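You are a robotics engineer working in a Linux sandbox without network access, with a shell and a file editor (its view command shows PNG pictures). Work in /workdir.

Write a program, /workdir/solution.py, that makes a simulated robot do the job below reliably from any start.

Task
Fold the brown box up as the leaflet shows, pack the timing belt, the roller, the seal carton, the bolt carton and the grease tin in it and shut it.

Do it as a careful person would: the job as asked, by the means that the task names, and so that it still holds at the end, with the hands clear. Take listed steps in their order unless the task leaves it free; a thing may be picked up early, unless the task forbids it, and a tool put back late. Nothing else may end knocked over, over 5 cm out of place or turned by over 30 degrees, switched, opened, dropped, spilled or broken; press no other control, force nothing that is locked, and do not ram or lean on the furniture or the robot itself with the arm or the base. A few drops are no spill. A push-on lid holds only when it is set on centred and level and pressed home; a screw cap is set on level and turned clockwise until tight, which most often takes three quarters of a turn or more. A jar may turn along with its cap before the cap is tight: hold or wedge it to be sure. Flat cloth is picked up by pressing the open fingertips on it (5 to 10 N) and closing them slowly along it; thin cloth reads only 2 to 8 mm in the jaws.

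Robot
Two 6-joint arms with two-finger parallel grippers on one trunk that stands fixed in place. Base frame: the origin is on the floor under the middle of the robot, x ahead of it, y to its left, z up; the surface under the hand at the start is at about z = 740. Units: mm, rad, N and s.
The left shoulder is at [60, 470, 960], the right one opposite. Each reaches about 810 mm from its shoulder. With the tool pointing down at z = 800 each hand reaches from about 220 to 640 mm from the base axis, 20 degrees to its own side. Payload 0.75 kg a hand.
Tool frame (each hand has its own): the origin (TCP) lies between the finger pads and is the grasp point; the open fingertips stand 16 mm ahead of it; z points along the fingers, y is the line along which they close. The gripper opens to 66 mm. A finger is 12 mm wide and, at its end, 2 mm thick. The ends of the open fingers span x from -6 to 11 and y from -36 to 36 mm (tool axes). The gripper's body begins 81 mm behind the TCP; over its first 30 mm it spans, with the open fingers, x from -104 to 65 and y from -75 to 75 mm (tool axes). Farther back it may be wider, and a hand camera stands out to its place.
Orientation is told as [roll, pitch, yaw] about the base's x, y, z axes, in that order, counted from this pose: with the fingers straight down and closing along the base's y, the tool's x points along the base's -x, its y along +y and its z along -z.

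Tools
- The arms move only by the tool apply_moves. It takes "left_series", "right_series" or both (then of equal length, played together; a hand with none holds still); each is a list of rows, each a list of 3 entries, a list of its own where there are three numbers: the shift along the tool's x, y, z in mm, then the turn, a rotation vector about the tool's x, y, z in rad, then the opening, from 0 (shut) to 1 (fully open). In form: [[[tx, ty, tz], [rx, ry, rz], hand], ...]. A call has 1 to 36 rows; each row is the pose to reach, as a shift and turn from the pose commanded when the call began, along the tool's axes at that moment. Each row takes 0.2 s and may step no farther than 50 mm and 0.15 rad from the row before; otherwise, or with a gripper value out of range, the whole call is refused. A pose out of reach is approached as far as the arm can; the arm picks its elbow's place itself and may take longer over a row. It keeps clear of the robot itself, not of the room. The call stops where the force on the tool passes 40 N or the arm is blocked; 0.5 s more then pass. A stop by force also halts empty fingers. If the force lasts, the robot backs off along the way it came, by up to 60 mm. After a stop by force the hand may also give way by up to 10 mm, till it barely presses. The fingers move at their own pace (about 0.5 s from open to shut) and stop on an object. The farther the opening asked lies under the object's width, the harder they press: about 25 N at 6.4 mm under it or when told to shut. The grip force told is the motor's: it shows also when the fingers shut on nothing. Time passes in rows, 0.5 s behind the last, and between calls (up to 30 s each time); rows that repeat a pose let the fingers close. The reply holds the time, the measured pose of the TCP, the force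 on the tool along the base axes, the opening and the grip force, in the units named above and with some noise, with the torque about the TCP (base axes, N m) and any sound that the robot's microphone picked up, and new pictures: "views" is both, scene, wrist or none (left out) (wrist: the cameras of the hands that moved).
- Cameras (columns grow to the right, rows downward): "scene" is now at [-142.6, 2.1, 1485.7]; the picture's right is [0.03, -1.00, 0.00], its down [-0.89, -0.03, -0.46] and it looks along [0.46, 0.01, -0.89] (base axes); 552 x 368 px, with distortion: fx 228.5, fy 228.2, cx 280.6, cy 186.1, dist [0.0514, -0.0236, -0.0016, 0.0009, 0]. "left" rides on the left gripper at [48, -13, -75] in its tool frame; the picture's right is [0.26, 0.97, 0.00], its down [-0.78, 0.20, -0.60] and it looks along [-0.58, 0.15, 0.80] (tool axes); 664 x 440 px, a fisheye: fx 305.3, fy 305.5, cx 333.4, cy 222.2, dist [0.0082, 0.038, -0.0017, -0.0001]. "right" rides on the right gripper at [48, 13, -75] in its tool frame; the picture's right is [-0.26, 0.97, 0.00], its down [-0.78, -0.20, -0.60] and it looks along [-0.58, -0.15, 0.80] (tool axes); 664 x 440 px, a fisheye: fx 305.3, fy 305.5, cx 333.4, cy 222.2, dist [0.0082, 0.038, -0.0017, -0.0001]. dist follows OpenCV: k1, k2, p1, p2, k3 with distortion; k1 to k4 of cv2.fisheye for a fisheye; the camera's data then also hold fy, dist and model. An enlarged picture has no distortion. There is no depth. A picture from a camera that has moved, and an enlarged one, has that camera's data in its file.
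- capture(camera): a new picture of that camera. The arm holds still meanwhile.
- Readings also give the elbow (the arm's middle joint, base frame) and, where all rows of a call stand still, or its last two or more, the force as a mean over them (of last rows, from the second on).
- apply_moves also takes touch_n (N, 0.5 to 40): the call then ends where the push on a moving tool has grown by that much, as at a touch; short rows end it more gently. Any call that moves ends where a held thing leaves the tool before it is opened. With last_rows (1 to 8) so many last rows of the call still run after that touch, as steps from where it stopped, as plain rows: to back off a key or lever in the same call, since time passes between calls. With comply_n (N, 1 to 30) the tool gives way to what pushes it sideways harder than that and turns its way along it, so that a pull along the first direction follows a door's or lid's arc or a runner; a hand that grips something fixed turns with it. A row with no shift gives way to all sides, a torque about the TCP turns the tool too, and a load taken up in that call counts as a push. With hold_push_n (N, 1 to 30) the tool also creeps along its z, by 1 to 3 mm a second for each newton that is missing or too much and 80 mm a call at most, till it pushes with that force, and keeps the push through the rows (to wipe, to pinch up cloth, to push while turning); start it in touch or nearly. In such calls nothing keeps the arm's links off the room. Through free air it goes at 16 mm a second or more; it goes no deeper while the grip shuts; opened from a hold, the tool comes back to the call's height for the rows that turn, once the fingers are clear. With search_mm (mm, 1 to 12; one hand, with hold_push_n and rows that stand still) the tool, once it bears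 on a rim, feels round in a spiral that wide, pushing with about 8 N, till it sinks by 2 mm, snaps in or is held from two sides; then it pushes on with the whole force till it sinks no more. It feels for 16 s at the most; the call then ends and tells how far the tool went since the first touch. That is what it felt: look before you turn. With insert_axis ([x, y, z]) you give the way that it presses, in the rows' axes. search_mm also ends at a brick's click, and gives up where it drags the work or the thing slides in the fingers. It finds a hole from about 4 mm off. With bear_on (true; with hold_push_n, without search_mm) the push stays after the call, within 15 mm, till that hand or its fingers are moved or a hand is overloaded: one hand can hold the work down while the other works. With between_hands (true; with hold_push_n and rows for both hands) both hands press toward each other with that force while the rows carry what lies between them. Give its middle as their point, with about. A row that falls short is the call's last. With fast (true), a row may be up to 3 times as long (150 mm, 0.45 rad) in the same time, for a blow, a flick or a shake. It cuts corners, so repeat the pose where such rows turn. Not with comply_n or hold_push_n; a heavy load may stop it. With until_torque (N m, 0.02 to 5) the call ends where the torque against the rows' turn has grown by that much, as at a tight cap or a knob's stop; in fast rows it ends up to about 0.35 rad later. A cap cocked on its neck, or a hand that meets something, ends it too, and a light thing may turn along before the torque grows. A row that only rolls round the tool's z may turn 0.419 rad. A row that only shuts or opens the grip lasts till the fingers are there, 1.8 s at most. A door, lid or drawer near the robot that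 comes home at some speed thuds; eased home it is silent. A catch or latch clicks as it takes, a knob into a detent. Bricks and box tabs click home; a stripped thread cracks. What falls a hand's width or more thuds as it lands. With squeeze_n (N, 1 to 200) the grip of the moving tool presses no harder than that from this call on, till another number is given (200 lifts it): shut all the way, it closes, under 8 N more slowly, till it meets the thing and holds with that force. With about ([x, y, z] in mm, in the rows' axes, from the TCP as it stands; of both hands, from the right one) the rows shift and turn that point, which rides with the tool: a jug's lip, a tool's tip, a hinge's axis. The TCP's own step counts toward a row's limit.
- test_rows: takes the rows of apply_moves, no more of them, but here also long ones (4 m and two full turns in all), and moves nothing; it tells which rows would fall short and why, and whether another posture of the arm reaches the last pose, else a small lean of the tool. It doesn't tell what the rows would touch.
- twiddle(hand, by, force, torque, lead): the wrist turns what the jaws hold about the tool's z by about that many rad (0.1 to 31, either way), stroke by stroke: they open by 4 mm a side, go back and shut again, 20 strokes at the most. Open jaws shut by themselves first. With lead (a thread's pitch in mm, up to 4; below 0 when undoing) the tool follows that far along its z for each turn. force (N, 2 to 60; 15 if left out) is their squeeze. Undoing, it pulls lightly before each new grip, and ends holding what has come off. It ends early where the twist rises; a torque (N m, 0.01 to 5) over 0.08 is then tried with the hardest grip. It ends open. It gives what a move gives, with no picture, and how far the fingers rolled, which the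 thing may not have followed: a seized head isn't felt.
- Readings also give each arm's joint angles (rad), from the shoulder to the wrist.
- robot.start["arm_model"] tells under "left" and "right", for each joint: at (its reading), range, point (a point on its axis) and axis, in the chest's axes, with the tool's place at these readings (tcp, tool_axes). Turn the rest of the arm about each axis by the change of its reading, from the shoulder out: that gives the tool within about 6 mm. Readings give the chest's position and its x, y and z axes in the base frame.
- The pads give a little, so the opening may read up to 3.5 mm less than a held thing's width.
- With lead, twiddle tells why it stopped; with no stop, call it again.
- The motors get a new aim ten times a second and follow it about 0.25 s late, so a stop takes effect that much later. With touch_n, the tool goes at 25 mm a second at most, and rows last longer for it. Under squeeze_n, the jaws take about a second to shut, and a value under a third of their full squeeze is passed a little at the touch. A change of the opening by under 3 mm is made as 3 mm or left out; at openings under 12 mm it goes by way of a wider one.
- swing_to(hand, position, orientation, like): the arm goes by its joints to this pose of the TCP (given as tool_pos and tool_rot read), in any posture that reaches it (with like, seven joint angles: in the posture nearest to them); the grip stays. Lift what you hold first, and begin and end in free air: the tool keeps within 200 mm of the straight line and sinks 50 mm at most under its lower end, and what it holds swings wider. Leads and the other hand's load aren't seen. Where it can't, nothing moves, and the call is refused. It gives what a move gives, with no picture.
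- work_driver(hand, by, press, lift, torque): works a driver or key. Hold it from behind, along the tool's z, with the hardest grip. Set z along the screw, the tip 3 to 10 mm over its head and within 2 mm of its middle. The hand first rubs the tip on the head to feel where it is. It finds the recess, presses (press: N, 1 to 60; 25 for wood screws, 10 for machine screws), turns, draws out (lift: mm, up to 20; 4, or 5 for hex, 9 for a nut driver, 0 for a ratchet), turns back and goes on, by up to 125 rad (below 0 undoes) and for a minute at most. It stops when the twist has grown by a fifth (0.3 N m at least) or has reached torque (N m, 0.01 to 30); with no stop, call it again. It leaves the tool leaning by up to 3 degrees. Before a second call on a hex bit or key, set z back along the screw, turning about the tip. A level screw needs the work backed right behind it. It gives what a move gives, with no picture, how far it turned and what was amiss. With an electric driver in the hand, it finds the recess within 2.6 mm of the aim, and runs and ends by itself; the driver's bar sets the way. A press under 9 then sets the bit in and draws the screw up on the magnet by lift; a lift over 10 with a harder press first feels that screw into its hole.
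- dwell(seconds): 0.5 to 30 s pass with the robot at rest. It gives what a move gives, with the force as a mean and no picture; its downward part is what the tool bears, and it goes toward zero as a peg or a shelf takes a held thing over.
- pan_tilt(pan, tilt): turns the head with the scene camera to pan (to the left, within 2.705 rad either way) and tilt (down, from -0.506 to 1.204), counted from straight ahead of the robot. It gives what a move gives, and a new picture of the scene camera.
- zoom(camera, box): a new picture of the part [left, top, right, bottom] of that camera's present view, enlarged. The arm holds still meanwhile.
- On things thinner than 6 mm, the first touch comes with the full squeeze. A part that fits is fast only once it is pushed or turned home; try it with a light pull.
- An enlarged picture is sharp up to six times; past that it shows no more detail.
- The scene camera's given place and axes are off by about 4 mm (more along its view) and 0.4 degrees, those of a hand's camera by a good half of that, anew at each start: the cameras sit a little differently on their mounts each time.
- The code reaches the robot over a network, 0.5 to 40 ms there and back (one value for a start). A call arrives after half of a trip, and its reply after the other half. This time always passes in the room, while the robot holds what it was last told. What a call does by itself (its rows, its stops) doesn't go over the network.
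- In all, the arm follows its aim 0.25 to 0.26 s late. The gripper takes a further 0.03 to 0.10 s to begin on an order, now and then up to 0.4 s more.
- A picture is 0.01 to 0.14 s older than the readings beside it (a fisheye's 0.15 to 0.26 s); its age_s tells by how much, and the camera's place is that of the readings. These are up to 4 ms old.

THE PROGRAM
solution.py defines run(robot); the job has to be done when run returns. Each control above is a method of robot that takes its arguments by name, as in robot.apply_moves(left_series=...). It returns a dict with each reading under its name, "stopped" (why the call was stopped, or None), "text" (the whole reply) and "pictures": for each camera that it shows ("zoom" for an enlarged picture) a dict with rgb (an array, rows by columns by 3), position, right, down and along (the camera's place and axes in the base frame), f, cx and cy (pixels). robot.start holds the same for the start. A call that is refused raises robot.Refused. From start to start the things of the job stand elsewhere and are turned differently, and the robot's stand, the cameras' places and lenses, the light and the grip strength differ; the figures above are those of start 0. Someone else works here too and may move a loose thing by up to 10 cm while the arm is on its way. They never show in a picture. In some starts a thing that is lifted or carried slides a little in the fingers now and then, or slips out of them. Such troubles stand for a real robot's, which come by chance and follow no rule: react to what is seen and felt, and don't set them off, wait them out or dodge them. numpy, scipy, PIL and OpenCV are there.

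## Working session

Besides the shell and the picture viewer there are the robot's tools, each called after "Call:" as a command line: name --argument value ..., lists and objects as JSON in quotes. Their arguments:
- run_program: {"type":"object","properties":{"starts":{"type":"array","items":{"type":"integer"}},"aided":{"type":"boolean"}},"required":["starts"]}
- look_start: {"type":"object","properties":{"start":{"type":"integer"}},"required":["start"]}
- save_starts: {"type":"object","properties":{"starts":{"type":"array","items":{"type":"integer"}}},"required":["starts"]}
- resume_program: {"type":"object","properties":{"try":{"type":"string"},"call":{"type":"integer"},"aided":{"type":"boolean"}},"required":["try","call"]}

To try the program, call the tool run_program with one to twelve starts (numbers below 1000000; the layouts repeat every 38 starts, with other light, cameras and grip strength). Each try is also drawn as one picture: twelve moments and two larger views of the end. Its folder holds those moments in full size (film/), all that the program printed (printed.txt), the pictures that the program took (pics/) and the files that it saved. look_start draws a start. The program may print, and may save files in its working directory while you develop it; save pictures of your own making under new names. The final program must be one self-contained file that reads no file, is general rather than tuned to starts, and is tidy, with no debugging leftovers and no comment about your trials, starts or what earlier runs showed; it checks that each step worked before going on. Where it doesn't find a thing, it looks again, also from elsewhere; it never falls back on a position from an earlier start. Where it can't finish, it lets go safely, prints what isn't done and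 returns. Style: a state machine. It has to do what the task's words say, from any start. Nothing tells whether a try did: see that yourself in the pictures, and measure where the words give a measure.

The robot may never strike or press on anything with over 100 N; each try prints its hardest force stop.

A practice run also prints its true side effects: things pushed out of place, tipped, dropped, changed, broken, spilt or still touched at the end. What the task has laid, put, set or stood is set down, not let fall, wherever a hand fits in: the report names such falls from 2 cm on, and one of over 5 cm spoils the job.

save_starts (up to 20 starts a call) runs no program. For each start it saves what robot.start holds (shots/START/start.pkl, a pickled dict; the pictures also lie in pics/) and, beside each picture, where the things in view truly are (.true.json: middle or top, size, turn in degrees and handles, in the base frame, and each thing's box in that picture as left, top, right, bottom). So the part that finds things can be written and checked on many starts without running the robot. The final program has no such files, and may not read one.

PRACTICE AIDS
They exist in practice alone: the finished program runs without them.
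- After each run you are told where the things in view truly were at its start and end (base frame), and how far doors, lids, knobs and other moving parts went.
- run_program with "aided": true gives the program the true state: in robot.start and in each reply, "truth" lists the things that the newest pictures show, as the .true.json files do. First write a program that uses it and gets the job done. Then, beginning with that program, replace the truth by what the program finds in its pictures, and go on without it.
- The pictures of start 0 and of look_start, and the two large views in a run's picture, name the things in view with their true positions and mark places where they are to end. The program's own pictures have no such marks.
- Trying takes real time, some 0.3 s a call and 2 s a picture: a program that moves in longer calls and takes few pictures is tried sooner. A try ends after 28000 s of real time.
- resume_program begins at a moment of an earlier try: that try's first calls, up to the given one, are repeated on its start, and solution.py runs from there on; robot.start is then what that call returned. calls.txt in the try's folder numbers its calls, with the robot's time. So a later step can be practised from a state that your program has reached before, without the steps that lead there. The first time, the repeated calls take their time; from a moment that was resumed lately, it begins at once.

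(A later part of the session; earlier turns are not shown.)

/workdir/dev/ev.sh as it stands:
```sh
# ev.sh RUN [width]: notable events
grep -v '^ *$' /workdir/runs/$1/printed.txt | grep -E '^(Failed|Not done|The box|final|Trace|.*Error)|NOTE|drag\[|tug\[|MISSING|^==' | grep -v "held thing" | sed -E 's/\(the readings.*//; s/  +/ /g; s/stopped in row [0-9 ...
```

Call:
run_program --starts '[14,18,1,4,7,8,9,10,11,13,15,16]' --aided true

```text
start 14: the program ran to its end; ended at 1769 s after 955 calls; force stops 0; side effects: none; picture: runs/114_start14/film.png
truly, at the start (base frame, mm): brown box middle [396.0, -116.0, 741.0], turned -1.0 degrees; timing belt middle [501.0, -496.0, 753.0], turned 5.0 degrees; brown box inside top [396.0, -114.0, 743.0], turned -1.0 degrees; roller middle [660.0, -323.0, 753.0], turned -17.0 degrees; seal carton middle [349.0, 329.0, 751.0], turned 73.0 degrees; bolt carton middle [726.0, 268.0, 752.0], turned 86.0 degrees; grease tin middle [540.0, 298.0, 752.0], turned -76.0 degrees; brown box wall top middle [392.0, -259.0, 741.0], turned to -0.0 degrees (shut 90.0, open 0.0); brown box front wall middle [393.0, -231.0, 741.0], turned to -0.0 degrees (shut 90.0, open 0.0); brown box inner wall middle [391.0, -286.0, 741.0], turned to 0.0 degrees (shut 90.0, open 0.0); brown box right front ear middle [518.0, -236.0, 741.0], turned to -0.0 degrees (shut 90.0, open 0.0); brown box left lid wing middle [286.0, 117.0, 741.0], turned to 0.0 degrees (shut 90.0, open 0.0); brown box right side middle [521.0, -119.0, 741.0], turned to 0.0 degrees (shut 90.0, open 0.0); brown box left front ear middle [267.0, -230.0, 741.0], turned to -0.0 degrees (shut 90.0, open 0.0); brown box lid middle [401.0, 110.0, 741.0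], turned to 0.0 degrees (shut 90.0, open 0.0); brown box left back ear middle [273.0, 3.0, 741.0], turned to 0.0 degrees (shut 90.0, open 0.0)
truly, at the end (base frame, mm): brown box middle [381.0, -17.0, 741.0], turned 2.0 degrees; timing belt middle [329.0, -12.0, 756.0], turned 92.0 degrees; brown box inside top [381.0, -15.0, 743.0], turned 2.0 degrees; vice jaw middle [233.0, -830.0, 950.0], slid to -0.0 (shut 0.0, open 80.0); vice screw bar middle [158.0, -830.0, 926.0], turned to -0.0 degrees (shut 0.0, open 200.0); scrap tray middle [475.0, 660.0, 753.0], turned -90.0 degrees
truly, parts that move: brown box wall top turns from 90 (shut) to 0 (open) degrees: -0 at the start, -0 to 98.3 on the way, 80.8 at the end; brown box front wall turns from 90 (shut) to 0 (open) degrees: -0 at the start, -0.2 to 90.6 on the way, 89.5 at the end; brown box inner wall turns from 90 (shut) to 0 (open) degrees: 0 at the start, 0 to 109.4 on the way, 98.3 at the end; brown box right front ear turns from 90 (shut) to 0 (open) degrees: -0 at the start, -71.4 to 146.2 on the way, 89.6 at the end; brown box left lid wing turns from 90 (shut) to 0 (open) degrees: 0 at the start, 0 to 158.8 on the way, 89.4 at the end; brown box right side turns from 90 (shut) to 0 (open) degrees: 0 at the start, 0 to 159 on the way, 89.9 at the end; brown box left front ear turns from 90 (shut) to 0 (open) degrees: -0 at the start, -74 to 148.6 on the way, 89.6 at the end; brown box lid turns from 90 (shut) to 0 (open) degrees: 0 at the start, -0.4 to 91.1 on the way, 91.1 at the end

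start 18: the program ran to its end; ended at 2159 s after 1112 calls; force stops 0; side effects: none; picture: runs/114_start18/film.png
truly, at the start (base frame, mm): brown box middle [348.0, -158.0, 741.0], turned 7.0 degrees; timing belt middle [462.0, -467.0, 753.0], turned 128.0 degrees; brown box inside top [348.0, -156.0, 743.0], turned 7.0 degrees; roller middle [298.0, -490.0, 753.0], turned 42.0 degrees; seal carton middle [575.0, 200.0, 751.0], turned -99.0 degrees; bolt carton middle [366.0, 359.0, 752.0], turned 98.0 degrees; grease tin middle [480.0, 279.0, 752.0], turned 152.0 degrees; brown box front wall middle [363.0, -272.0, 741.0], turned to -0.0 degrees (shut 90.0, open 0.0); brown box wall top middle [366.0, -300.0, 741.0], turned to -0.0 degrees (shut 90.0, open 0.0); brown box inner wall middle [370.0, -326.0, 741.0], turned to 0.0 degrees (shut 90.0, open 0.0); brown box left front ear middle [238.0, -290.0, 741.0], turned to -0.0 degrees (shut 90.0, open 0.0); brown box right front ear middle [487.0, -258.0, 741.0], turned to -0.0 degrees (shut 90.0, open 0.0); brown box left side middle [223.0, -174.0, 741.0], turned to 0.0 degrees (shut 90.0, open 0.0); brown box lid middle [319.0, 67.0, 741.0], turned to 0.0 degrees (shut 90.0, open 0.0); brown box right lid wing middle [434.0, 85.0, 741.0], turned to 0.0 degrees (shut 90.0, open 0.0); brown box right side middle [473.0, -142.0, 741.0], turned to 0.0 degrees (shut 90.0, open 0.0)
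truly, at the end (base frame, mm): brown box middle [378.0, -29.0, 741.0], turned -2.0 degrees; timing belt middle [326.0, -19.0, 756.0], turned 89.0 degrees; brown box inside top [378.0, -27.0, 743.0], turned -2.0 degrees; scrap tray middle [375.0, 660.0, 753.0], turned -90.0 degrees; vice jaw middle [133.0, -830.0, 950.0], slid to -0.0 (shut 0.0, open 80.0)
truly, parts that move: brown box front wall turns from 90 (shut) to 0 (open) degrees: -0 at the start, -0.2 to 90.7 on the way, 89.4 at the end; brown box wall top turns from 90 (shut) to 0 (open) degrees: -0 at the start, -0 to 94.1 on the way, 89.9 at the end; brown box inner wall turns from 90 (shut) to 0 (open) degrees: 0 at the start, 0 to 132.7 on the way, 89.2 at the end; brown box left front ear turns from 90 (shut) to 0 (open) degrees: -0 at the start, -69.6 to 147.8 on the way, 89.6 at the end; brown box right front ear turns from 90 (shut) to 0 (open) degrees: -0 at the start, -76.6 to 154.3 on the way, 89.6 at the end; brown box left side turns from 90 (shut) to 0 (open) degrees: 0 at the start, 0 to 158 on the way, 89.6 at the end; brown box lid turns from 90 (shut) to 0 (open) degrees: 0 at the start, -0.4 to 92.7 on the way, 92.7 at the end; brown box right lid wing turns from 90 (shut) to 0 (open) degrees: 0 at the start, 0 to 160.4 on the way, 93.6 at the end

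start 1: the program ran to its end; ended at 1638 s after 860 calls; force stops 0; side effects: none; picture: runs/114_start1/film.png
truly, at the start (base frame, mm): brown box middle [422.0, -105.0, 741.0], turned -4.0 degrees; timing belt middle [437.0, -501.0, 753.0], turned -66.0 degrees; brown box inside top [422.0, -104.0, 743.0], turned -4.0 degrees; roller middle [279.0, -335.0, 753.0], turned -10.0 degrees; seal carton middle [477.0, 392.0, 751.0], turned 101.0 degrees; bolt carton middle [693.0, 340.0, 752.0], turned -98.0 degrees; grease tin middle [298.0, 277.0, 752.0], turned 91.0 degrees; brown box lid middle [439.0, 120.0, 741.0], turned to 0.0 degrees (shut 90.0, open 0.0); brown box left lid wing middle [324.0, 132.0, 741.0], turned to 0.0 degrees (shut 90.0, open 0.0); brown box back wall middle [431.0, 10.0, 741.0], turned to -0.0 degrees (shut 90.0, open 0.0); brown box lid flap middle [447.0, 226.0, 741.0], turned to 0.0 degrees (shut 90.0, open 0.0); brown box left back ear middle [306.0, 19.0, 741.0], turned to 0.0 degrees (shut 90.0, open 0.0); brown box right lid wing middle [555.0, 115.0, 741.0], turned to 0.0 degrees (shut 90.0, open 0.0); brown box right back ear middle [556.0, 0.0, 741.0], turned to 0.0 degrees (shut 90.0, open 0.0); brown box front wall middle [413.0, -221.0, 741.0], turned to -0.0 degrees (shut 90.0, open 0.0); brown box wall top middle [411.0, -248.0, 741.0], turned to -0.0 degrees (shut 90.0, open 0.0)
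truly, at the end (base frame, mm): brown box middle [378.0, -17.0, 741.0], turned 0.0 degrees; timing belt middle [324.0, -12.0, 756.0], turned -91.0 degrees; brown box inside top [378.0, -15.0, 743.0], turned 0.0 degrees; seal carton middle [382.0, 22.0, 754.0], turned -90.0 degrees; vice jaw middle [233.0, -780.0, 950.0], slid to -0.0 (shut 0.0, open 80.0); vice screw bar middle [158.0, -780.0, 926.0], turned to -0.0 degrees (shut 0.0, open 200.0); scrap tray middle [475.0, 710.0, 753.0], turned -90.0 degrees
truly, parts that move: brown box lid turns from 90 (shut) to 0 (open) degrees: 0 at the start, -1.1 to 93 on the way, 93 at the end; brown box left lid wing turns from 90 (shut) to 0 (open) degrees: 0 at the start, 0 to 159.7 on the way, 89.5 at the end; brown box back wall turns from 90 (shut) to 0 (open) degrees: -0 at the start, -0.2 to 90.5 on the way, 87.4 at the end; brown box lid flap turns from 90 (shut) to 0 (open) degrees: 0 at the start, 0 to 113.7 on the way, 86.6 at the end; brown box left back ear turns from 90 (shut) to 0 (open) degrees: 0 at the start, -69.3 to 159.4 on the way, 89.4 at the end; brown box right lid wing turns from 90 (shut) to 0 (open) degrees: 0 at the start, 0 to 156.9 on the way, 89.1 at the end; brown box right back ear turns from 90 (shut) to 0 (open) degrees: 0 at the start, -77.4 to 156.1 on the way, 89.4 at the end; brown box front wall turns from 90 (shut) to 0 (open) degrees: -0 at the start, -0.2 to 90.6 on the way, 89.4 at the end

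start 4: the program ran to its end; ended at 1746 s after 912 calls; force stops 0; side effects: none; picture: runs/114_start4/film.png
truly, at the start (base frame, mm): brown box middle [346.0, -86.0, 741.0], turned -12.0 degrees; timing belt middle [657.0, -327.0, 753.0], turned -144.0 degrees; brown box inside top [346.0, -85.0, 743.0], turned -12.0 degrees; roller middle [399.0, -413.0, 753.0], turned -76.0 degrees; seal carton middle [380.0, 447.0, 751.0], turned 168.0 degrees; bolt carton middle [367.0, 325.0, 752.0], turned 3.0 degrees; grease tin middle [564.0, 351.0, 752.0], turned -109.0 degrees; brown box front wall middle [322.0, -200.0, 741.0], turned to -0.0 degrees (shut 90.0, open 0.0); brown box wall top middle [317.0, -227.0, 741.0], turned to -0.0 degrees (shut 90.0, open 0.0); brown box left side middle [222.0, -61.0, 741.0], turned to 0.0 degrees (shut 90.0, open 0.0); brown box right side middle [469.0, -111.0, 741.0], turned to 0.0 degrees (shut 90.0, open 0.0); brown box back wall middle [369.0, 27.0, 741.0], turned to -0.0 degrees (shut 90.0, open 0.0); brown box inner wall middle [312.0, -253.0, 741.0], turned to 0.0 degrees (shut 90.0, open 0.0); brown box left front ear middle [199.0, -176.0, 741.0], turned to -0.0 degrees (shut 90.0, open 0.0); brown box right front ear middle [445.0, -226.0, 741.0], turned to -0.0 degrees (shut 90.0, open 0.0); brown box left back ear middle [246.0, 52.0, 741.0], turned to 0.0 degrees (shut 90.0, open 0.0)
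truly, at the end (base frame, mm): brown box middle [382.0, -20.0, 741.0], turned 0.0 degrees; timing belt middle [329.0, -18.0, 756.0], turned -89.0 degrees; brown box inside top [382.0, -19.0, 743.0], turned 0.0 degrees; seal carton middle [389.0, 16.0, 754.0], turned -89.0 degrees; vice jaw middle [233.0, -780.0, 950.0], slid to -0.0 (shut 0.0, open 80.0); vice screw bar middle [158.0, -780.0, 926.0], turned to -0.0 degrees (shut 0.0, open 200.0); scrap tray middle [475.0, 710.0, 753.0], turned -90.0 degrees
truly, parts that move: brown box front wall turns from 90 (shut) to 0 (open) degrees: -0 at the start, -0.2 to 90.6 on the way, 89.4 at the end; brown box wall top turns from 90 (shut) to 0 (open) degrees: -0 at the start, -0 to 97.4 on the way, 93.1 at the end; brown box left side turns from 90 (shut) to 0 (open) degrees: 0 at the start, 0 to 158.4 on the way, 89.6 at the end; brown box right side turns from 90 (shut) to 0 (open) degrees: 0 at the start, 0 to 160.2 on the way, 89.8 at the end; brown box back wall turns from 90 (shut) to 0 (open) degrees: -0 at the start, -0.2 to 90.5 on the way, 87.3 at the end; brown box inner wall turns from 90 (shut) to 0 (open) degrees: 0 at the start, 0 to 109.3 on the way, 86.1 at the end; brown box left front ear turns from 90 (shut) to 0 (open) degrees: -0 at the start, -69.5 to 145.8 on the way, 89.6 at the end; brown box right front ear turns from 90 (shut) to 0 (open) degrees: -0 at the start, -76.1 to 145.2 on the way, 89.6 at the end

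start 7: the program ran to its end; ended at 1871 s after 1011 calls; force stops 0; side effects: none; picture: runs/114_start7/film.png
truly, at the start (base frame, mm): brown box middle [349.0, -81.0, 741.0], turned 11.0 degrees; timing belt middle [383.0, -401.0, 753.0], turned 156.0 degrees; brown box inside top [348.0, -79.0, 743.0], turned 11.0 degrees; roller middle [521.0, -365.0, 753.0], turned -140.0 degrees; seal carton middle [497.0, 331.0, 751.0], turned 178.0 degrees; bolt carton middle [639.0, 281.0, 752.0], turned -27.0 degrees; grease tin middle [379.0, 334.0, 752.0], turned 161.0 degrees; brown box front wall middle [370.0, -195.0, 741.0], turned to -0.0 degrees (shut 90.0, open 0.0); brown box wall top middle [375.0, -222.0, 741.0], turned to -0.0 degrees (shut 90.0, open 0.0); brown box inner wall middle [381.0, -248.0, 741.0], turned to 0.0 degrees (shut 90.0, open 0.0); brown box right front ear middle [494.0, -173.0, 741.0], turned to -0.0 degrees (shut 90.0, open 0.0); brown box right side middle [472.0, -57.0, 741.0], turned to 0.0 degrees (shut 90.0, open 0.0); brown box left front ear middle [247.0, -220.0, 741.0], turned to -0.0 degrees (shut 90.0, open 0.0); brown box left side middle [225.0, -105.0, 741.0], turned to 0.0 degrees (shut 90.0, open 0.0); brown box back wall middle [327.0, 33.0, 741.0], turned to -0.0 degrees (shut 90.0, open 0.0); brown box lid middle [306.0, 141.0, 741.0], turned to 0.0 degrees (shut 90.0, open 0.0)
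truly, at the end (base frame, mm): brown box middle [381.0, -23.0, 741.0], turned -1.0 degrees; timing belt middle [328.0, -16.0, 756.0], turned -90.0 degrees; brown box inside top [381.0, -22.0, 743.0], turned -1.0 degrees; seal carton middle [387.0, 15.0, 754.0], turned -1.0 degrees; vice jaw middle [183.0, -780.0, 950.0], slid to -0.0 (shut 0.0, open 80.0); vice screw bar middle [108.0, -780.0, 926.0], turned to -0.0 degrees (shut 0.0, open 200.0); scrap tray middle [425.0, 710.0, 753.0], turned -90.0 degrees
truly, parts that move: brown box front wall turns from 90 (shut) to 0 (open) degrees: -0 at the start, -0.4 to 90.6 on the way, 89.4 at the end; brown box wall top turns from 90 (shut) to 0 (open) degrees: -0 at the start, -0 to 98 on the way, 92.7 at the end; brown box inner wall turns from 90 (shut) to 0 (open) degrees: 0 at the start, -1.5 to 109.7 on the way, 86.4 at the end; brown box right front ear turns from 90 (shut) to 0 (open) degrees: -0 at the start, -65.6 to 152.4 on the way, 89.6 at the end; brown box right side turns from 90 (shut) to 0 (open) degrees: 0 at the start, 0 to 157.7 on the way, 89.5 at the end; brown box left front ear turns from 90 (shut) to 0 (open) degrees: -0 at the start, -70.4 to 155.8 on the way, 89.6 at the end; brown box left side turns from 90 (shut) to 0 (open) degrees: 0 at the start, 0 to 158.4 on the way, 90.8 at the end; brown box back wall turns from 90 (shut) to 0 (open) degrees: -0 at the start, -0.2 to 90.5 on the way, 87.4 at the end

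start 8: the program ran to its end; ended at 2549 s after 1263 calls; force stops 4, the hardest at 43 N; side effects: none; picture: runs/114_start8/film.png
truly, at the start (base frame, mm): brown box middle [440.0, -31.0, 741.0], turned 21.0 degrees; timing belt middle [650.0, -291.0, 753.0], turned 123.0 degrees; brown box inside top [439.0, -29.0, 743.0], turned 21.0 degrees; roller middle [338.0, -337.0, 753.0], turned 136.0 degrees; seal carton middle [572.0, 373.0, 751.0], turned -51.0 degrees; bolt carton middle [411.0, 435.0, 752.0], turned -66.0 degrees; grease tin middle [702.0, 471.0, 752.0], turned 134.0 degrees; brown box left side middle [322.0, -75.0, 741.0], turned to 0.0 degrees (shut 90.0, open 0.0); brown box left front ear middle [364.0, -185.0, 741.0], turned to -0.0 degrees (shut 90.0, open 0.0); brown box left back ear middle [282.0, 33.0, 741.0], turned to 0.0 degrees (shut 90.0, open 0.0); brown box front wall middle [481.0, -139.0, 741.0], turned to -0.0 degrees (shut 90.0, open 0.0); brown box back wall middle [399.0, 78.0, 741.0], turned to -0.0 degrees (shut 90.0, open 0.0); brown box wall top middle [490.0, -165.0, 741.0], turned to -0.0 degrees (shut 90.0, open 0.0); brown box lid middle [360.0, 181.0, 741.0], turned to 0.0 degrees (shut 90.0, open 0.0); brown box inner wall middle [500.0, -190.0, 741.0], turned to 0.0 degrees (shut 90.0, open 0.0); brown box lid flap middle [323.0, 280.0, 741.0], turned to 0.0 degrees (shut 90.0, open 0.0)
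truly, at the end (base frame, mm): brown box middle [380.0, -17.0, 741.0], turned 0.0 degrees; timing belt middle [328.0, -12.0, 756.0], turned -92.0 degrees; brown box inside top [380.0, -15.0, 743.0], turned 0.0 degrees; vice jaw middle [283.0, -680.0, 950.0], slid to -0.0 (shut 0.0, open 80.0); vice screw bar middle [208.0, -680.0, 926.0], turned to -0.0 degrees (shut 0.0, open 200.0)
truly, parts that move: brown box left side turns from 90 (shut) to 0 (open) degrees: 0 at the start, 0 to 158.7 on the way, 89.8 at the end; brown box left front ear turns from 90 (shut) to 0 (open) degrees: -0 at the start, -71.4 to 148.2 on the way, 89.6 at the end; brown box left back ear turns from 90 (shut) to 0 (open) degrees: 0 at the start, -71.4 to 155.8 on the way, 89.4 at the end; brown box front wall turns from 90 (shut) to 0 (open) degrees: -0 at the start, -0.7 to 90.7 on the way, 89.4 at the end; brown box back wall turns from 90 (shut) to 0 (open) degrees: -0 at the start, -0.2 to 90.5 on the way, 87.4 at the end; brown box wall top turns from 90 (shut) to 0 (open) degrees: -0 at the start, -0.1 to 98.4 on the way, 92.5 at the end; brown box lid turns from 90 (shut) to 0 (open) degrees: 0 at the start, -0.3 to 92.8 on the way, 92.8 at the end; brown box inner wall turns from 90 (shut) to 0 (open) degrees: 0 at the start, -1 to 109.7 on the way, 86.6 at the end

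start 9: the program ran to its end; ended at 2492 s after 1136 calls; force stops 0; side effects: none; picture: runs/114_start9/film.png
truly, at the start (base frame, mm): brown box middle [424.0, -45.0, 741.0], turned 24.0 degrees; timing belt middle [679.0, -362.0, 753.0], turned 136.0 degrees; brown box inside top [423.0, -44.0, 743.0], turned 24.0 degrees; roller middle [486.0, -381.0, 753.0], turned 6.0 degrees; seal carton middle [325.0, 376.0, 751.0], turned -63.0 degrees; bolt carton middle [467.0, 343.0, 752.0], turned -101.0 degrees; grease tin middle [560.0, 255.0, 752.0], turned -109.0 degrees; brown box left front ear middle [357.0, -203.0, 741.0], turned to -0.0 degrees (shut 90.0, open 0.0); brown box front wall middle [471.0, -151.0, 741.0], turned to -0.0 degrees (shut 90.0, open 0.0); brown box wall top middle [482.0, -176.0, 741.0], turned to -0.0 degrees (shut 90.0, open 0.0); brown box left side middle [309.0, -96.0, 741.0], turned to 0.0 degrees (shut 90.0, open 0.0); brown box inner wall middle [493.0, -201.0, 741.0], turned to -0.0 degrees (shut 90.0, open 0.0); brown box lid middle [332.0, 162.0, 741.0], turned to -0.0 degrees (shut 90.0, open 0.0); brown box right lid wing middle [437.0, 212.0, 741.0], turned to 0.0 degrees (shut 90.0, open 0.0); brown box back wall middle [377.0, 61.0, 741.0], turned to -0.0 degrees (shut 90.0, open 0.0); brown box lid flap middle [289.0, 259.0, 741.0], turned to 0.0 degrees (shut 90.0, open 0.0)
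truly, at the end (base frame, mm): brown box middle [406.0, -58.0, 742.0], turned -2.0 degrees; timing belt middle [679.0, -362.0, 753.0], turned 136.0 degrees; brown box inside top [406.0, -56.0, 743.0], turned -2.0 degrees; roller middle [425.0, -460.0, 753.0], turned 7.0 degrees; seal carton middle [325.0, 376.0, 751.0], turned -63.0 degrees; bolt carton middle [467.0, 368.0, 752.0], turned -94.0 degrees; grease tin middle [640.0, 307.0, 752.0], turned -108.0 degrees; vice jaw middle [283.0, -780.0, 950.0], slid to -0.0 (shut 0.0, open 80.0); vice screw bar middle [208.0, -780.0, 926.0], turned to -0.0 degrees (shut 0.0, open 200.0); brown box lid flap middle [419.0, 266.0, 757.0], turned to 54.1 degrees (shut 90.0, open 0.0); brown box left lid wing middle [319.0, 175.0, 760.0], turned to 90.5 degrees (shut 90.0, open 0.0); scrap tray middle [525.0, 710.0, 753.0], turned -90.0 degrees; brown box wall top middle [402.0, -146.0, 790.0], turned to 88.3 degrees (shut 90.0, open 0.0)
truly, parts that move: brown box left front ear turns from 90 (shut) to 0 (open) degrees: -0 at the start, -70.3 to 163.2 on the way, 89.6 at the end; brown box front wall turns from 90 (shut) to 0 (open) degrees: -0 at the start, -0.7 to 90.6 on the way, 89.4 at the end; brown box wall top turns from 90 (shut) to 0 (open) degrees: -0 at the start, -0 to 91 on the way, 88.3 at the end; brown box left side turns from 90 (shut) to 0 (open) degrees: 0 at the start, 0 to 158.4 on the way, 89.1 at the end; brown box inner wall turns from 90 (shut) to 0 (open) degrees: -0 at the start, -0 to 123.2 on the way, 90.7 at the end; brown box lid turns from 90 (shut) to 0 (open) degrees: -0 at the start, -0.3 to 0.2 on the way, 0 at the end; brown box right lid wing turns from 90 (shut) to 0 (open) degrees: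 0 at the start, 0 to 157.7 on the way, 86.9 at the end; brown box back wall turns from 90 (shut) to 0 (open) degrees: -0 at the start, -0.2 to 1 on the way, -0.1 at the end

start 10: the program ran to its end; ended at 1660 s after 884 calls; force stops 0; side effects: none; picture: runs/114_start10/film.png
truly, at the start (base frame, mm): brown box middle [361.0, -129.0, 741.0], turned -1.0 degrees; timing belt middle [648.0, -448.0, 753.0], turned -67.0 degrees; brown box inside top [361.0, -127.0, 743.0], turned -1.0 degrees; roller middle [395.0, -496.0, 753.0], turned -18.0 degrees; seal carton middle [543.0, 185.0, 751.0], turned -55.0 degrees; bolt carton middle [401.0, 295.0, 752.0], turned -42.0 degrees; grease tin middle [700.0, 180.0, 752.0], turned 137.0 degrees; scrap tray middle [425.0, 610.0, 753.0], turned -90.0 degrees; brown box front wall middle [358.0, -245.0, 741.0], turned to -0.0 degrees (shut 90.0, open 0.0); brown box wall top middle [357.0, -272.0, 741.0], turned to -0.0 degrees (shut 90.0, open 0.0); brown box inner wall middle [357.0, -299.0, 741.0], turned to 0.0 degrees (shut 90.0, open 0.0); brown box left front ear middle [232.0, -243.0, 741.0], turned to -0.0 degrees (shut 90.0, open 0.0); brown box right front ear middle [483.0, -249.0, 741.0], turned to -0.0 degrees (shut 90.0, open 0.0); brown box left side middle [235.0, -126.0, 741.0], turned to 0.0 degrees (shut 90.0, open 0.0); brown box right side middle [486.0, -132.0, 741.0], turned to 0.0 degrees (shut 90.0, open 0.0); brown box back wall middle [364.0, -13.0, 741.0], turned to -0.0 degrees (shut 90.0, open 0.0)
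truly, at the end (base frame, mm): brown box middle [376.0, -23.0, 741.0], turned 0.0 degrees; timing belt middle [323.0, -17.0, 756.0], turned 89.0 degrees; brown box inside top [376.0, -21.0, 743.0], turned 0.0 degrees; seal carton middle [378.0, 16.0, 754.0], turned 89.0 degrees; scrap tray middle [425.0, 610.0, 753.0], turned -90.0 degrees; vice jaw middle [183.0, -880.0, 950.0], slid to -0.0 (shut 0.0, open 80.0)
truly, parts that move: brown box front wall turns from 90 (shut) to 0 (open) degrees: -0 at the start, -0.2 to 90.6 on the way, 89.4 at the end; brown box wall top turns from 90 (shut) to 0 (open) degrees: -0 at the start, -0 to 97.4 on the way, 93 at the end; brown box inner wall turns from 90 (shut) to 0 (open) degrees: 0 at the start, 0 to 110.1 on the way, 86.2 at the end; brown box left front ear turns from 90 (shut) to 0 (open) degrees: -0 at the start, -67.1 to 147.5 on the way, 89.6 at the end; brown box right front ear turns from 90 (shut) to 0 (open) degrees: -0 at the start, -76.7 to 145.4 on the way, 89.6 at the end; brown box left side turns from 90 (shut) to 0 (open) degrees: 0 at the start, 0 to 157.3 on the way, 89.5 at the end; brown box right side turns from 90 (shut) to 0 (open) degrees: 0 at the start, 0 to 160.4 on the way, 89.8 at the end; brown box back wall turns from 90 (shut) to 0 (open) degrees: -0 at the start, -0.2 to 90.5 on the way, 87.3 at the end

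start 11: the program ran to its end; ended at 1688 s after 886 calls; force stops 0; side effects: none; picture: runs/114_start11/film.png
truly, at the start (base frame, mm): brown box middle [477.0, -79.0, 741.0], turned 27.0 degrees; timing belt middle [700.0, -286.0, 753.0], turned 37.0 degrees; brown box inside top [476.0, -78.0, 743.0], turned 27.0 degrees; roller middle [428.0, -304.0, 753.0], turned 153.0 degrees; seal carton middle [526.0, 370.0, 751.0], turned -70.0 degrees; bolt carton middle [550.0, 467.0, 752.0], turned -25.0 degrees; grease tin middle [599.0, 281.0, 752.0], turned 30.0 degrees; brown box left side middle [365.0, -136.0, 741.0], turned to 0.0 degrees (shut 90.0, open 0.0); brown box left back ear middle [313.0, -33.0, 741.0], turned to 0.0 degrees (shut 90.0, open 0.0); brown box lid middle [375.0, 122.0, 741.0], turned to 0.0 degrees (shut 90.0, open 0.0); brown box lid flap middle [327.0, 217.0, 741.0], turned to 0.0 degrees (shut 90.0, open 0.0); brown box left lid wing middle [270.0, 73.0, 741.0], turned to 0.0 degrees (shut 90.0, open 0.0); brown box back wall middle [425.0, 24.0, 741.0], turned to -0.0 degrees (shut 90.0, open 0.0); brown box left front ear middle [418.0, -241.0, 741.0], turned to -0.0 degrees (shut 90.0, open 0.0); brown box right lid wing middle [476.0, 178.0, 741.0], turned to 0.0 degrees (shut 90.0, open 0.0); brown box front wall middle [530.0, -183.0, 741.0], turned to -0.0 degrees (shut 90.0, open 0.0)
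truly, at the end (base frame, mm): brown box middle [376.0, -22.0, 741.0], turned 0.0 degrees; timing belt middle [324.0, -18.0, 756.0], turned 89.0 degrees; brown box inside top [376.0, -20.0, 743.0], turned 0.0 degrees; vice jaw middle [283.0, -730.0, 950.0], slid to -0.0 (shut 0.0, open 80.0); vice screw bar middle [208.0, -730.0, 926.0], turned to -0.0 degrees (shut 0.0, open 200.0)
truly, parts that move: brown box left side turns from 90 (shut) to 0 (open) degrees: 0 at the start, 0 to 158 on the way, 89.5 at the end; brown box left back ear turns from 90 (shut) to 0 (open) degrees: 0 at the start, -67.9 to 156.7 on the way, 89.4 at the end; brown box lid turns from 90 (shut) to 0 (open) degrees: 0 at the start, -1.1 to 92.8 on the way, 92.8 at the end; brown box lid flap turns from 90 (shut) to 0 (open) degrees: 0 at the start, 0 to 112.2 on the way, 86.8 at the end; brown box left lid wing turns from 90 (shut) to 0 (open) degrees: 0 at the start, 0 to 159.6 on the way, 90.1 at the end; brown box back wall turns from 90 (shut) to 0 (open) degrees: -0 at the start, -0.2 to 90.5 on the way, 87.4 at the end; brown box left front ear turns from 90 (shut) to 0 (open) degrees: -0 at the start, -68 to 158.2 on the way, 89.6 at the end; brown box right lid wing turns from 90 (shut) to 0 (open) degrees: 0 at the start, 0 to 161.9 on the way, 90.7 at the end

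start 13: the program ran to its end; ended at 2088 s after 1064 calls; force stops 1, the hardest at 40 N; side effects: none; picture: runs/114_start13/film.png
truly, at the start (base frame, mm): brown box middle [442.0, -35.0, 741.0], turned 11.0 degrees; timing belt middle [571.0, -476.0, 753.0], turned 46.0 degrees; brown box inside top [442.0, -34.0, 743.0], turned 11.0 degrees; roller middle [442.0, -368.0, 753.0], turned -108.0 degrees; seal carton middle [327.0, 390.0, 751.0], turned -64.0 degrees; bolt carton middle [462.0, 466.0, 752.0], turned 13.0 degrees; grease tin middle [612.0, 274.0, 752.0], turned -44.0 degrees; brown box left lid wing middle [284.0, 167.0, 741.0], turned to 0.0 degrees (shut 90.0, open 0.0); brown box lid middle [398.0, 187.0, 741.0], turned to 0.0 degrees (shut 90.0, open 0.0); brown box left back ear middle [296.0, 53.0, 741.0], turned to 0.0 degrees (shut 90.0, open 0.0); brown box back wall middle [419.0, 78.0, 741.0], turned to -0.0 degrees (shut 90.0, open 0.0); brown box left side middle [319.0, -60.0, 741.0], turned to 0.0 degrees (shut 90.0, open 0.0); brown box lid flap middle [377.0, 291.0, 741.0], turned to 0.0 degrees (shut 90.0, open 0.0); brown box left front ear middle [342.0, -175.0, 741.0], turned to -0.0 degrees (shut 90.0, open 0.0); brown box right lid wing middle [511.0, 212.0, 741.0], turned to 0.0 degrees (shut 90.0, open 0.0); brown box right back ear middle [543.0, 102.0, 741.0], turned to 0.0 degrees (shut 90.0, open 0.0)
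truly, at the end (base frame, mm): brown box middle [374.0, -27.0, 741.0], turned -1.0 degrees; timing belt middle [320.0, -20.0, 756.0], turned 89.0 degrees; brown box inside top [374.0, -25.0, 743.0], turned -1.0 degrees; vice jaw middle [233.0, -780.0, 950.0], slid to -0.0 (shut 0.0, open 80.0); vice screw bar middle [158.0, -780.0, 926.0], turned to -0.0 degrees (shut 0.0, open 200.0); scrap tray middle [475.0, 710.0, 753.0], turned -90.0 degrees
truly, parts that move: brown box left lid wing turns from 90 (shut) to 0 (open) degrees: 0 at the start, 0 to 160.5 on the way, 88.6 at the end; brown box lid turns from 90 (shut) to 0 (open) degrees: 0 at the start, -0.3 to 93.1 on the way, 93.1 at the end; brown box left back ear turns from 90 (shut) to 0 (open) degrees: 0 at the start, -72.3 to 157.9 on the way, 89.4 at the end; brown box back wall turns from 90 (shut) to 0 (open) degrees: -0 at the start, -0.2 to 90.5 on the way, 87.4 at the end; brown box left side turns from 90 (shut) to 0 (open) degrees: 0 at the start, 0 to 159.2 on the way, 90.3 at the end; brown box lid flap turns from 90 (shut) to 0 (open) degrees: 0 at the start, 0 to 104 on the way, 86.5 at the end; brown box left front ear turns from 90 (shut) to 0 (open) degrees: -0 at the start, -72.3 to 146.2 on the way, 89.6 at the end; brown box right lid wing turns from 90 (shut) to 0 (open) degrees: 0 at the start, 0 to 164.9 on the way, 88.7 at the end

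start 15: the program ran to its end; ended at 1398 s after 652 calls; force stops 0; side effects: none; picture: runs/114_start15/film.png
truly, at the start (base frame, mm): brown box middle [411.0, -88.0, 741.0], turned -11.0 degrees; timing belt middle [704.0, -333.0, 753.0], turned 121.0 degrees; brown box inside top [412.0, -86.0, 743.0], turned -11.0 degrees; roller middle [508.0, -453.0, 753.0], turned 67.0 degrees; seal carton middle [339.0, 365.0, 751.0], turned 151.0 degrees; bolt carton middle [516.0, 348.0, 752.0], turned 82.0 degrees; grease tin middle [727.0, 370.0, 752.0], turned -102.0 degrees; brown box left lid wing middle [343.0, 160.0, 741.0], turned to 0.0 degrees (shut 90.0, open 0.0); brown box left back ear middle [311.0, 50.0, 741.0], turned to 0.0 degrees (shut 90.0, open 0.0); brown box lid middle [456.0, 134.0, 741.0], turned to 0.0 degrees (shut 90.0, open 0.0); brown box left front ear middle [265.0, -178.0, 741.0], turned to -0.0 degrees (shut 90.0, open 0.0); brown box front wall middle [388.0, -201.0, 741.0], turned to -0.0 degrees (shut 90.0, open 0.0); brown box left side middle [288.0, -63.0, 741.0], turned to 0.0 degrees (shut 90.0, open 0.0); brown box back wall middle [434.0, 26.0, 741.0], turned to -0.0 degrees (shut 90.0, open 0.0); brown box wall top middle [383.0, -228.0, 741.0], turned to -0.0 degrees (shut 90.0, open 0.0); brown box lid flap middle [477.0, 238.0, 741.0], turned to 0.0 degrees (shut 90.0, open 0.0)
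truly, at the end (base frame, mm): brown box middle [405.0, -34.0, 742.0], turned 3.0 degrees; timing belt middle [704.0, -333.0, 753.0], turned 121.0 degrees; brown box inside top [405.0, -32.0, 743.0], turned 3.0 degrees; roller middle [508.0, -453.0, 753.0], turned 67.0 degrees; seal carton middle [339.0, 365.0, 751.0], turned 151.0 degrees; bolt carton middle [441.0, 428.0, 752.0], turned -1.0 degrees; grease tin middle [727.0, 370.0, 752.0], turned -102.0 degrees; vice jaw middle [283.0, -780.0, 950.0], slid to -0.0 (shut 0.0, open 80.0); vice screw bar middle [208.0, -780.0, 926.0], turned to -0.0 degrees (shut 0.0, open 200.0); brown box lid flap middle [389.0, 298.0, 742.0], turned to 0.5 degrees (shut 90.0, open 0.0); brown box left lid wing middle [278.0, 190.0, 742.0], turned to 0.5 degrees (shut 90.0, open 0.0); scrap tray middle [525.0, 710.0, 753.0], turned -90.0 degrees; brown box lid middle [394.0, 192.0, 742.0], turned to -0.1 degrees (shut 90.0, open 0.0); brown box inner wall middle [413.0, -204.0, 742.0], turned to 0.3 degrees (shut 90.0, open 0.0)
truly, parts that move: brown box left lid wing turns from 90 (shut) to 0 (open) degrees: 0 at the start, 0 to 0.5 on the way, 0.5 at the end; brown box left back ear turns from 90 (shut) to 0 (open) degrees: 0 at the start, -66.2 to 156 on the way, 88.5 at the end; brown box lid turns from 90 (shut) to 0 (open) degrees: 0 at the start, -0.4 to 0 on the way, -0.1 at the end; brown box left front ear turns from 90 (shut) to 0 (open) degrees: -0 at the start, -66.2 to 145.4 on the way, 80.7 at the end; brown box front wall turns from 90 (shut) to 0 (open) degrees: -0 at the start, -1.2 to 0.4 on the way, -0.1 at the end; brown box left side turns from 90 (shut) to 0 (open) degrees: 0 at the start, 0 to 157.7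 on the way, 73.2 at the end; brown box back wall turns from 90 (shut) to 0 (open) degrees: -0 at the start, -0 to 0.5 on the way, 0.1 at the end; brown box wall top turns from 90 (shut) to 0 (open) degrees: -0 at the start, -0.1 to 0.6 on the way, 0.6 at the end

start 16: the program ran to its end; ended at 1741 s after 911 calls; force stops 0; side effects: none; picture: runs/114_start16/film.png
truly, at the start (base frame, mm): brown box middle [501.0, -34.0, 741.0], turned 10.0 degrees; timing belt middle [623.0, -364.0, 753.0], turned 139.0 degrees; brown box inside top [501.0, -32.0, 743.0], turned 10.0 degrees; roller middle [378.0, -267.0, 753.0], turned 112.0 degrees; seal carton middle [372.0, 463.0, 751.0], turned 147.0 degrees; bolt carton middle [488.0, 397.0, 752.0], turned 177.0 degrees; grease tin middle [567.0, 499.0, 752.0], turned 174.0 degrees; brown box lid flap middle [443.0, 293.0, 741.0], turned to 0.0 degrees (shut 90.0, open 0.0); brown box left lid wing middle [347.0, 172.0, 741.0], turned to 0.0 degrees (shut 90.0, open 0.0); brown box lid middle [462.0, 189.0, 741.0], turned to 0.0 degrees (shut 90.0, open 0.0); brown box left side middle [377.0, -56.0, 741.0], turned to 0.0 degrees (shut 90.0, open 0.0); brown box right lid wing middle [575.0, 212.0, 741.0], turned to 0.0 degrees (shut 90.0, open 0.0); brown box left back ear middle [357.0, 58.0, 741.0], turned to 0.0 degrees (shut 90.0, open 0.0); brown box left front ear middle [398.0, -171.0, 741.0], turned to -0.0 degrees (shut 90.0, open 0.0); brown box back wall middle [481.0, 80.0, 741.0], turned to -0.0 degrees (shut 90.0, open 0.0); brown box right back ear middle [604.0, 101.0, 741.0], turned to 0.0 degrees (shut 90.0, open 0.0)
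truly, at the end (base frame, mm): brown box middle [379.0, -28.0, 741.0], turned -1.0 degrees; timing belt middle [326.0, -25.0, 756.0], turned -90.0 degrees; brown box inside top [379.0, -26.0, 743.0], turned -1.0 degrees; vice jaw middle [283.0, -680.0, 950.0], slid to -0.0 (shut 0.0, open 80.0); vice screw bar middle [208.0, -680.0, 926.0], turned to -0.0 degrees (shut 0.0, open 200.0)
truly, parts that move: brown box lid flap turns from 90 (shut) to 0 (open) degrees: 0 at the start, 0 to 109.4 on the way, 86.9 at the end; brown box left lid wing turns from 90 (shut) to 0 (open) degrees: 0 at the start, 0 to 160.7 on the way, 89.5 at the end; brown box lid turns from 90 (shut) to 0 (open) degrees: 0 at the start, -0.3 to 92.7 on the way, 92.7 at the end; brown box left side turns from 90 (shut) to 0 (open) degrees: 0 at the start, 0 to 158.1 on the way, 89.6 at the end; brown box right lid wing turns from 90 (shut) to 0 (open) degrees: 0 at the start, 0 to 162.8 on the way, 89.4 at the end; brown box left back ear turns from 90 (shut) to 0 (open) degrees: 0 at the start, -68.6 to 157.8 on the way, 89.4 at the end; brown box left front ear turns from 90 (shut) to 0 (open) degrees: -0 at the start, -68.7 to 147.1 on the way, 89.6 at the end; brown box back wall turns from 90 (shut) to 0 (open) degrees: -0 at the start, -0.2 to 90.5 on the way, 87.3 at the end
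```

```bash
cd /workdir; for s in 9 15 8 13; do echo "#### $s"; sh dev/ev.sh 114_start$s 170 | head -70; done
```

```text
#### 9
== survey the table @1 t=1:
 spot s bolt carton MISSING ([467.0, 343.0, 752.0], 0)
== calibrate the arms @9 t=13:
 spot s bolt carton MISSING ([467.0, 343.0, 752.0], 0)
 spot s bolt carton MISSING ([467.0, 343.0, 752.0], 0)
 spot s bolt carton MISSING ([467.0, 343.0, 752.0], 0)
 spot s bolt carton MISSING ([467.0, 343.0, 752.0], 0)
 spot l bolt carton MISSING ([467.0, 343.0, 752.0], 0)
 spot l bolt carton MISSING ([467.0, 343.0, 752.0], 0)
 spot l bolt carton MISSING ([467.0, 343.0, 752.0], 0)
 spot l bolt carton MISSING ([467.0, 343.0, 752.0], 0)
 spot l bolt carton MISSING ([467.0, 343.0, 752.0], 0)
 spot r bolt carton MISSING ([467.0, 343.0, 752.0], 0)
 spot r bolt carton MISSING ([467.0, 343.0, 752.0], 0)
 spot r bolt carton MISSING ([467.0, 343.0, 752.0], 0)
 spot r bolt carton MISSING ([467.0, 343.0, 752.0], 0)
 spot r bolt carton MISSING ([467.0, 343.0, 752.0], 0)
Failed to calibrate the arms: the bolt carton cannot be found.
== calibrate the arms @96 t=230:
 spot s bolt carton MISSING ([467.0, 343.0, 752.0], 0)
 spot s bolt carton MISSING ([467.0, 343.0, 752.0], 0)
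 spot s bolt carton MISSING ([467.0, 343.0, 752.0], 0)
 spot s bolt carton MISSING ([467.0, 343.0, 752.0], 0)
 spot l bolt carton MISSING ([467.0, 343.0, 752.0], 0)
 spot l bolt carton MISSING ([467.0, 343.0, 752.0], 0)
 spot l bolt carton MISSING ([467.0, 343.0, 752.0], 0)
 spot l bolt carton MISSING ([467.0, 343.0, 752.0], 0)
 spot l bolt carton MISSING ([467.0, 343.0, 752.0], 0)
 spot r bolt carton MISSING ([467.0, 343.0, 752.0], 0)
 spot r bolt carton MISSING ([467.0, 343.0, 752.0], 0)
 spot r bolt carton MISSING ([467.0, 343.0, 752.0], 0)
 spot r bolt carton MISSING ([467.0, 343.0, 752.0], 0)
 spot r bolt carton MISSING ([467.0, 343.0, 752.0], 0)
Failed to calibrate the arms: the bolt carton cannot be found.
== calibrate the arms @183 t=455:
 spot s bolt carton MISSING ([467.0, 343.0, 752.0], 0)
 spot s bolt carton MISSING ([467.0, 343.0, 752.0], 0)
 spot s bolt carton MISSING ([467.0, 343.0, 752.0], 0)
== raise the far side @236 t=548:
 tug[263] [631.1 299.3 740. ]
 spot s bolt carton MISSING ([467.0, 343.0, 752.0], 0)
 spot s bolt carton MISSING ([467.0, 343.0, 752.0], 0)
 spot s bolt carton MISSING ([467.0, 343.0, 752.0], 0)
 spot s bolt carton MISSING ([467.0, 343.0, 752.0], 0)
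 spot l bolt carton MISSING ([467.0, 343.0, 752.0], 0)
 spot l bolt carton MISSING ([467.0, 343.0, 752.0], 0)
 spot l bolt carton MISSING ([467.0, 343.0, 752.0], 0)
 spot l bolt carton MISSING ([467.0, 343.0, 752.0], 0)
 spot l bolt carton MISSING ([467.0, 343.0, 752.0], 0)
 spot r bolt carton MISSING ([467.0, 343.0, 752.0], 0)
 spot r bolt carton MISSING ([467.0, 343.0, 752.0], 0)
 spot r bolt carton MISSING ([467.0, 343.0, 752.0], 0)
 spot r bolt carton MISSING ([467.0, 343.0, 752.0], 0)
 spot r bolt carton MISSING ([467.0, 343.0, 752.0], 0)
Failed to raise the far side: the bolt carton cannot be found.
== raise the far side @304 t=720:
 drag[312] [385. -60. 0.]
 drag[322] [385. -60. 0.]
 drag[332] [385. -60. 0.]
 drag[342] [385. -60. 0.]
 drag[352] [385. -60. 0.]
== raise the near side @408 t=947:
 drag[417] [401. -60. 0.]
== fold the near back ear in @472 t=1073:
 drag[481] [399. -60. 0.]
== lock the front wall @642 t=1418:
 drag[652] [399. -60. 0.]
Failed to lock the front wall: the tabs did not click into their slots.
== lock the front wall @708 t=1546:
 drag[717] [399. -60. 0.]
#### 15
== raise the far side @57 t=102:
Failed to raise the far side: the bolt carton is not in the fingers.
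== raise the far side @69 t=122:
 drag[96] [385. -60. 0.]
 drag[106] [385. -60. 0.]
== raise the near side @161 t=292:
 drag[170] [401. -60. 0.]
== fold the far front ear in @302 t=573:
 NOTE[322] (right hand): the arm was blocked (hand on something outside) turn_ear:1354 ear:1885
Failed to fold the far front ear in: a move was stopped: (right hand): the arm was blocked (hand on something outside); the commanded pose is now the measured one.
== fold the far front ear in @327 t=631:
 drag[335] [399. -60. 0.]
 drag[345] [399. -60. 0.]
 drag[355] [399. -60. 0.]
 drag[365] [399. -60. 0.]
 drag[375] [399. -60. 0.]
 drag[385] [399. -60. 0.]
 drag[395] [399. -60. 0.]
 drag[405] [399. -60. 0.]
 drag[415] [399. -60. 0.]
Failed to fold the far front ear in: the box has been moved.
== fold the far front ear in @446 t=937:
 drag[454] [399. -60. 0.]
Failed to fold the far front ear in: the box has been moved.
== fold the far front ear in @485 t=1025:
 drag[493] [399. -60. 0.]
Failed to fold the far front ear in: the box has been moved.
== fold the far front ear in @524 t=1111:
 drag[532] [399. -60. 0.]
Failed to fold the far front ear in: the box has been moved.
== fold the far front ear in @563 t=1197:
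 drag[571] [399. -60. 0.]
Failed to fold the far front ear in: the box has been moved.
== fold the far front ear in @602 t=1283:
 drag[610] [399. -60. 0.]
 drag[622] [399. -60. 0.]
Failed to fold the far front ear in: the box has been moved.
Not done: fold the far front ear in, bend the inner wall, lock the front wall, raise the far wing, raise the near wing, raise the flap, slide the box between the hands, p
final 
#### 8
== raise the far side @57 t=100:
 drag[65] [385. -60. 0.]
 drag[75] [385. -60. 0.]
 drag[85] [385. -60. 0.]
 drag[95] [385. -60. 0.]
 drag[105] [385. -60. 0.]
 drag[115] [385. -60. 0.]
 drag[125] [385. -60. 0.]
 drag[135] [385. -60. 0.]
 drag[145] [385. -60. 0.]
 drag[155] [385. -60. 0.]
 drag[165] [385. -60. 0.]
 drag[175] [385. -60. 0.]
Failed to raise the far side: the box does not come to its place.
== raise the far side @180 t=436:
 drag[188] [385. -60. 0.]
 drag[198] [385. -60. 0.]
 drag[208] [385. -60. 0.]
 drag[219] [385. -60. 0.]
== raise the near side @275 t=633:
 drag[284] [401. -60. 0.]
== fold the near back ear in @328 t=739:
 drag[337] [399. -60. 0.]
== bend the inner wall @456 t=999:
 drag[465] [399. -60. 0.]
 drag[475] [399. -60. 0.]
== lock the front wall @506 t=1113:
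 drag[516] [399. -60. 0.]
 NOTE[575] heard: click, click lock_front:1418 front:1924
== raise the near wing @654 t=1370:
 drag[665] [399.5 -60. 0. ]
 drag[675] [399.5 -60. 0. ]
 drag[685] [399.5 -60. 0. ]
 drag[696] [399.5 -60. 0. ]
 NOTE[713] (left hand): the force on the tool passed its limit at 40 N pinch:1252 raise_flap:1321 wing:1935
Failed to raise the near wing: a move was stopped: (left hand): the force on the tool passed its limit at 40 N 
== raise the near wing @718 t=1539:
 drag[726] [399.5 -60. 0. ]
 NOTE[744] (left hand): the force on the tool passed its limit at 40 N pinch:1260 raise_flap:1321 wing:1935
Failed to raise the near wing: a move was stopped: (left hand): the force on the tool passed its limit at 40 N 
== raise the near wing @749 t=1615:
 NOTE[765] (left hand): the force on the tool passed its limit at 41 N pinch:1260 raise_flap:1321 wing:1935
Failed to raise the near wing: a move was stopped: (left hand): the force on the tool passed its limit at 41 N 
== raise the near wing @770 t=1664:
 NOTE[786] (left hand): the force on the tool passed its limit at 43 N pinch:1260 raise_flap:1321 wing:1935
Failed to raise the near wing: a move was stopped: (left hand): the force on the tool passed its limit at 43 N 
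== raise the flap @858 t=1832:
 drag[868] [399. -60. 0.]
== slide the box between the hands @923 t=1966:
 drag[933] [370. -15. 0.]
== pack the timing belt @937 t=2004:
 tug[947] [ 567.8 -337. 740. ]
 tug[958] [ 641.4 -338.6 740. ]
 tug[969] [ 638.9 -341.2 740. ]
 tug[980] [ 635.4 -345.6 740. ]
 tug[991] [ 627.7 -352.7 740. ]
 tug[1002] [ 591.5 -322.1 740. ]
Failed to pack the timing belt: the timing belt does not get into the box.
== pack the timing belt @1004 t=2113:
 tug[1014] [ 588.2 -324.1 740. ]
 tug[1025] [ 581.6 -326.8 740. ]
 tug[1036] [ 577.4 -327.5 740. ]
 tug[1046] [ 571.2 -333.5 740. ]
 tug[1057] [ 563.7 -337.1 740. ]
 tug[1068] [ 559.9 -340. 740. ]
Failed to pack the timing belt: the timing belt does not get into the box.
== shut the box @1234 t=2490:
The box is folded, packed and shut.
final 
#### 13
== raise the far side @57 t=102:
 drag[82] [385. -60. 0.]
 drag[92] [385. -60. 0.]
 drag[102] [385. -60. 0.]
 drag[112] [385. -60. 0.]
 drag[122] [385. -60. 0.]
 drag[132] [385. -60. 0.]
 drag[142] [385. -60. 0.]
 drag[152] [385. -60. 0.]
== raise the near side @208 t=436:
 drag[217] [401. -60. 0.]
== fold the near back ear in @274 t=568:
 drag[283] [399. -60. 0.]
== bend the inner wall @402 t=831:
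 drag[411] [399. -60. 0.]
== lock the front wall @442 t=915:
 drag[452] [399. -60. 0.]
 NOTE[496] (right hand): the force on the tool passed its limit at 40 N roll_front:1386 front:1922
Failed to lock the front wall: a move was stopped: (right hand): the force on the tool passed its limit at 40 N 
== lock the front wall @501 t=1031:
 drag[510] [399. -60. 0.]
Failed to lock the front wall: the inner wall did not come down.
== lock the front wall @572 t=1155:
 drag[581] [399. -60. 0.]
 NOTE[625] heard: click, click lock_front:1418 front:1924
== raise the near wing @689 t=1364:
 drag[698] [399.5 -60. 0. ]
 drag[708] [399.5 -60. 0. ]
 drag[719] [399.5 -60. 0. ]
== raise the flap @776 t=1555:
 drag[786] [399. -60. 0.]
== slide the box between the hands @830 t=1670:
 drag[840] [370. -15. 0.]
== pack the timing belt @844 t=1708:
Failed to pack the timing belt: the right hand came down on something.
== pack the grease tin @943 t=1854:
Failed to pack the grease tin: a part slipped out of the fingers.
== pack the grease tin @958 t=1882:
 spot s grease tin MISSING ([544.0, 183.0, 752.0], 0)
== shut the box @1035 t=2029:
The box is folded, packed and shut.
final 
```

```bash
cd /workdir && for s in 14 18 1 4 7 10 11 16; do echo "#### $s"; sh dev/ev.sh 114_start$s 150 | grep -v "^==\|click" | awk '/drag/{n++; next} {print} END{print n, "drags"}'; done; cat dev/ev.sh
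```

```text
#### 14
Failed to raise the far side: a part slipped out of the fingers.
 tug[816] [652.9 303.9 740. ]
 tug[827] [608.3 384.1 740. ]
The box is folded, packed and shut.
final 
10 drags
#### 18
 spot r timing belt MISSING ([462.0, -467.0, 753.0], 0)
Failed to raise the far side: the timing belt is not where it was.
 spot r timing belt MISSING ([462.0, -467.0, 753.0], 0)
Failed to raise the far side: the right hand cannot get to its work.
Failed to raise the far side: the right hand cannot get to its work.
Failed to raise the far side: the right hand cannot get to its work.
The box is folded, packed and shut.
final 
19 drags
#### 1
 tug[733] [605.1 335. 740. ]
The box is folded, packed and shut.
final 
9 drags
#### 4
 spot s bolt carton MISSING ([388.0, -52.0, 755.0], 0)
 spot s bolt carton MISSING ([388.0, -52.0, 755.0], 0)
 spot s bolt carton MISSING ([388.0, -52.0, 755.0], 0)
The box is folded, packed and shut.
final 
12 drags
#### 7
Failed to raise the far side: the timing belt is not in the fingers.
Failed to raise the far side: a part slipped out of the fingers.
The box is folded, packed and shut.
final 
13 drags
#### 10
The box is folded, packed and shut.
final 
9 drags
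#### 11
The box is folded, packed and shut.
final 
12 drags
#### 16
Failed to lock the front wall: the inner wall did not come down.
Failed to pack the roller: the roller is not in the fingers.
The box is folded, packed and shut.
final 
12 drags
# ev.sh RUN [width]: notable events
grep -v '^ *$' /workdir/runs/$1/printed.txt | grep -E '^(Failed|Not done|The box|final|Trace|.*Error)|NOTE|drag\[|tug\[|MISSING|^==' | grep -v "held thing" | sed -E 's/\(the readings.*//; s/  +/ /g; s/stopped in row [0-9]+ //; s/ @call / @/' | awk '/^==/{h=$0; next} {if(h!=""){printf "%s:\n", h; h=""} print}' | cut -c1-${2:-140}
```

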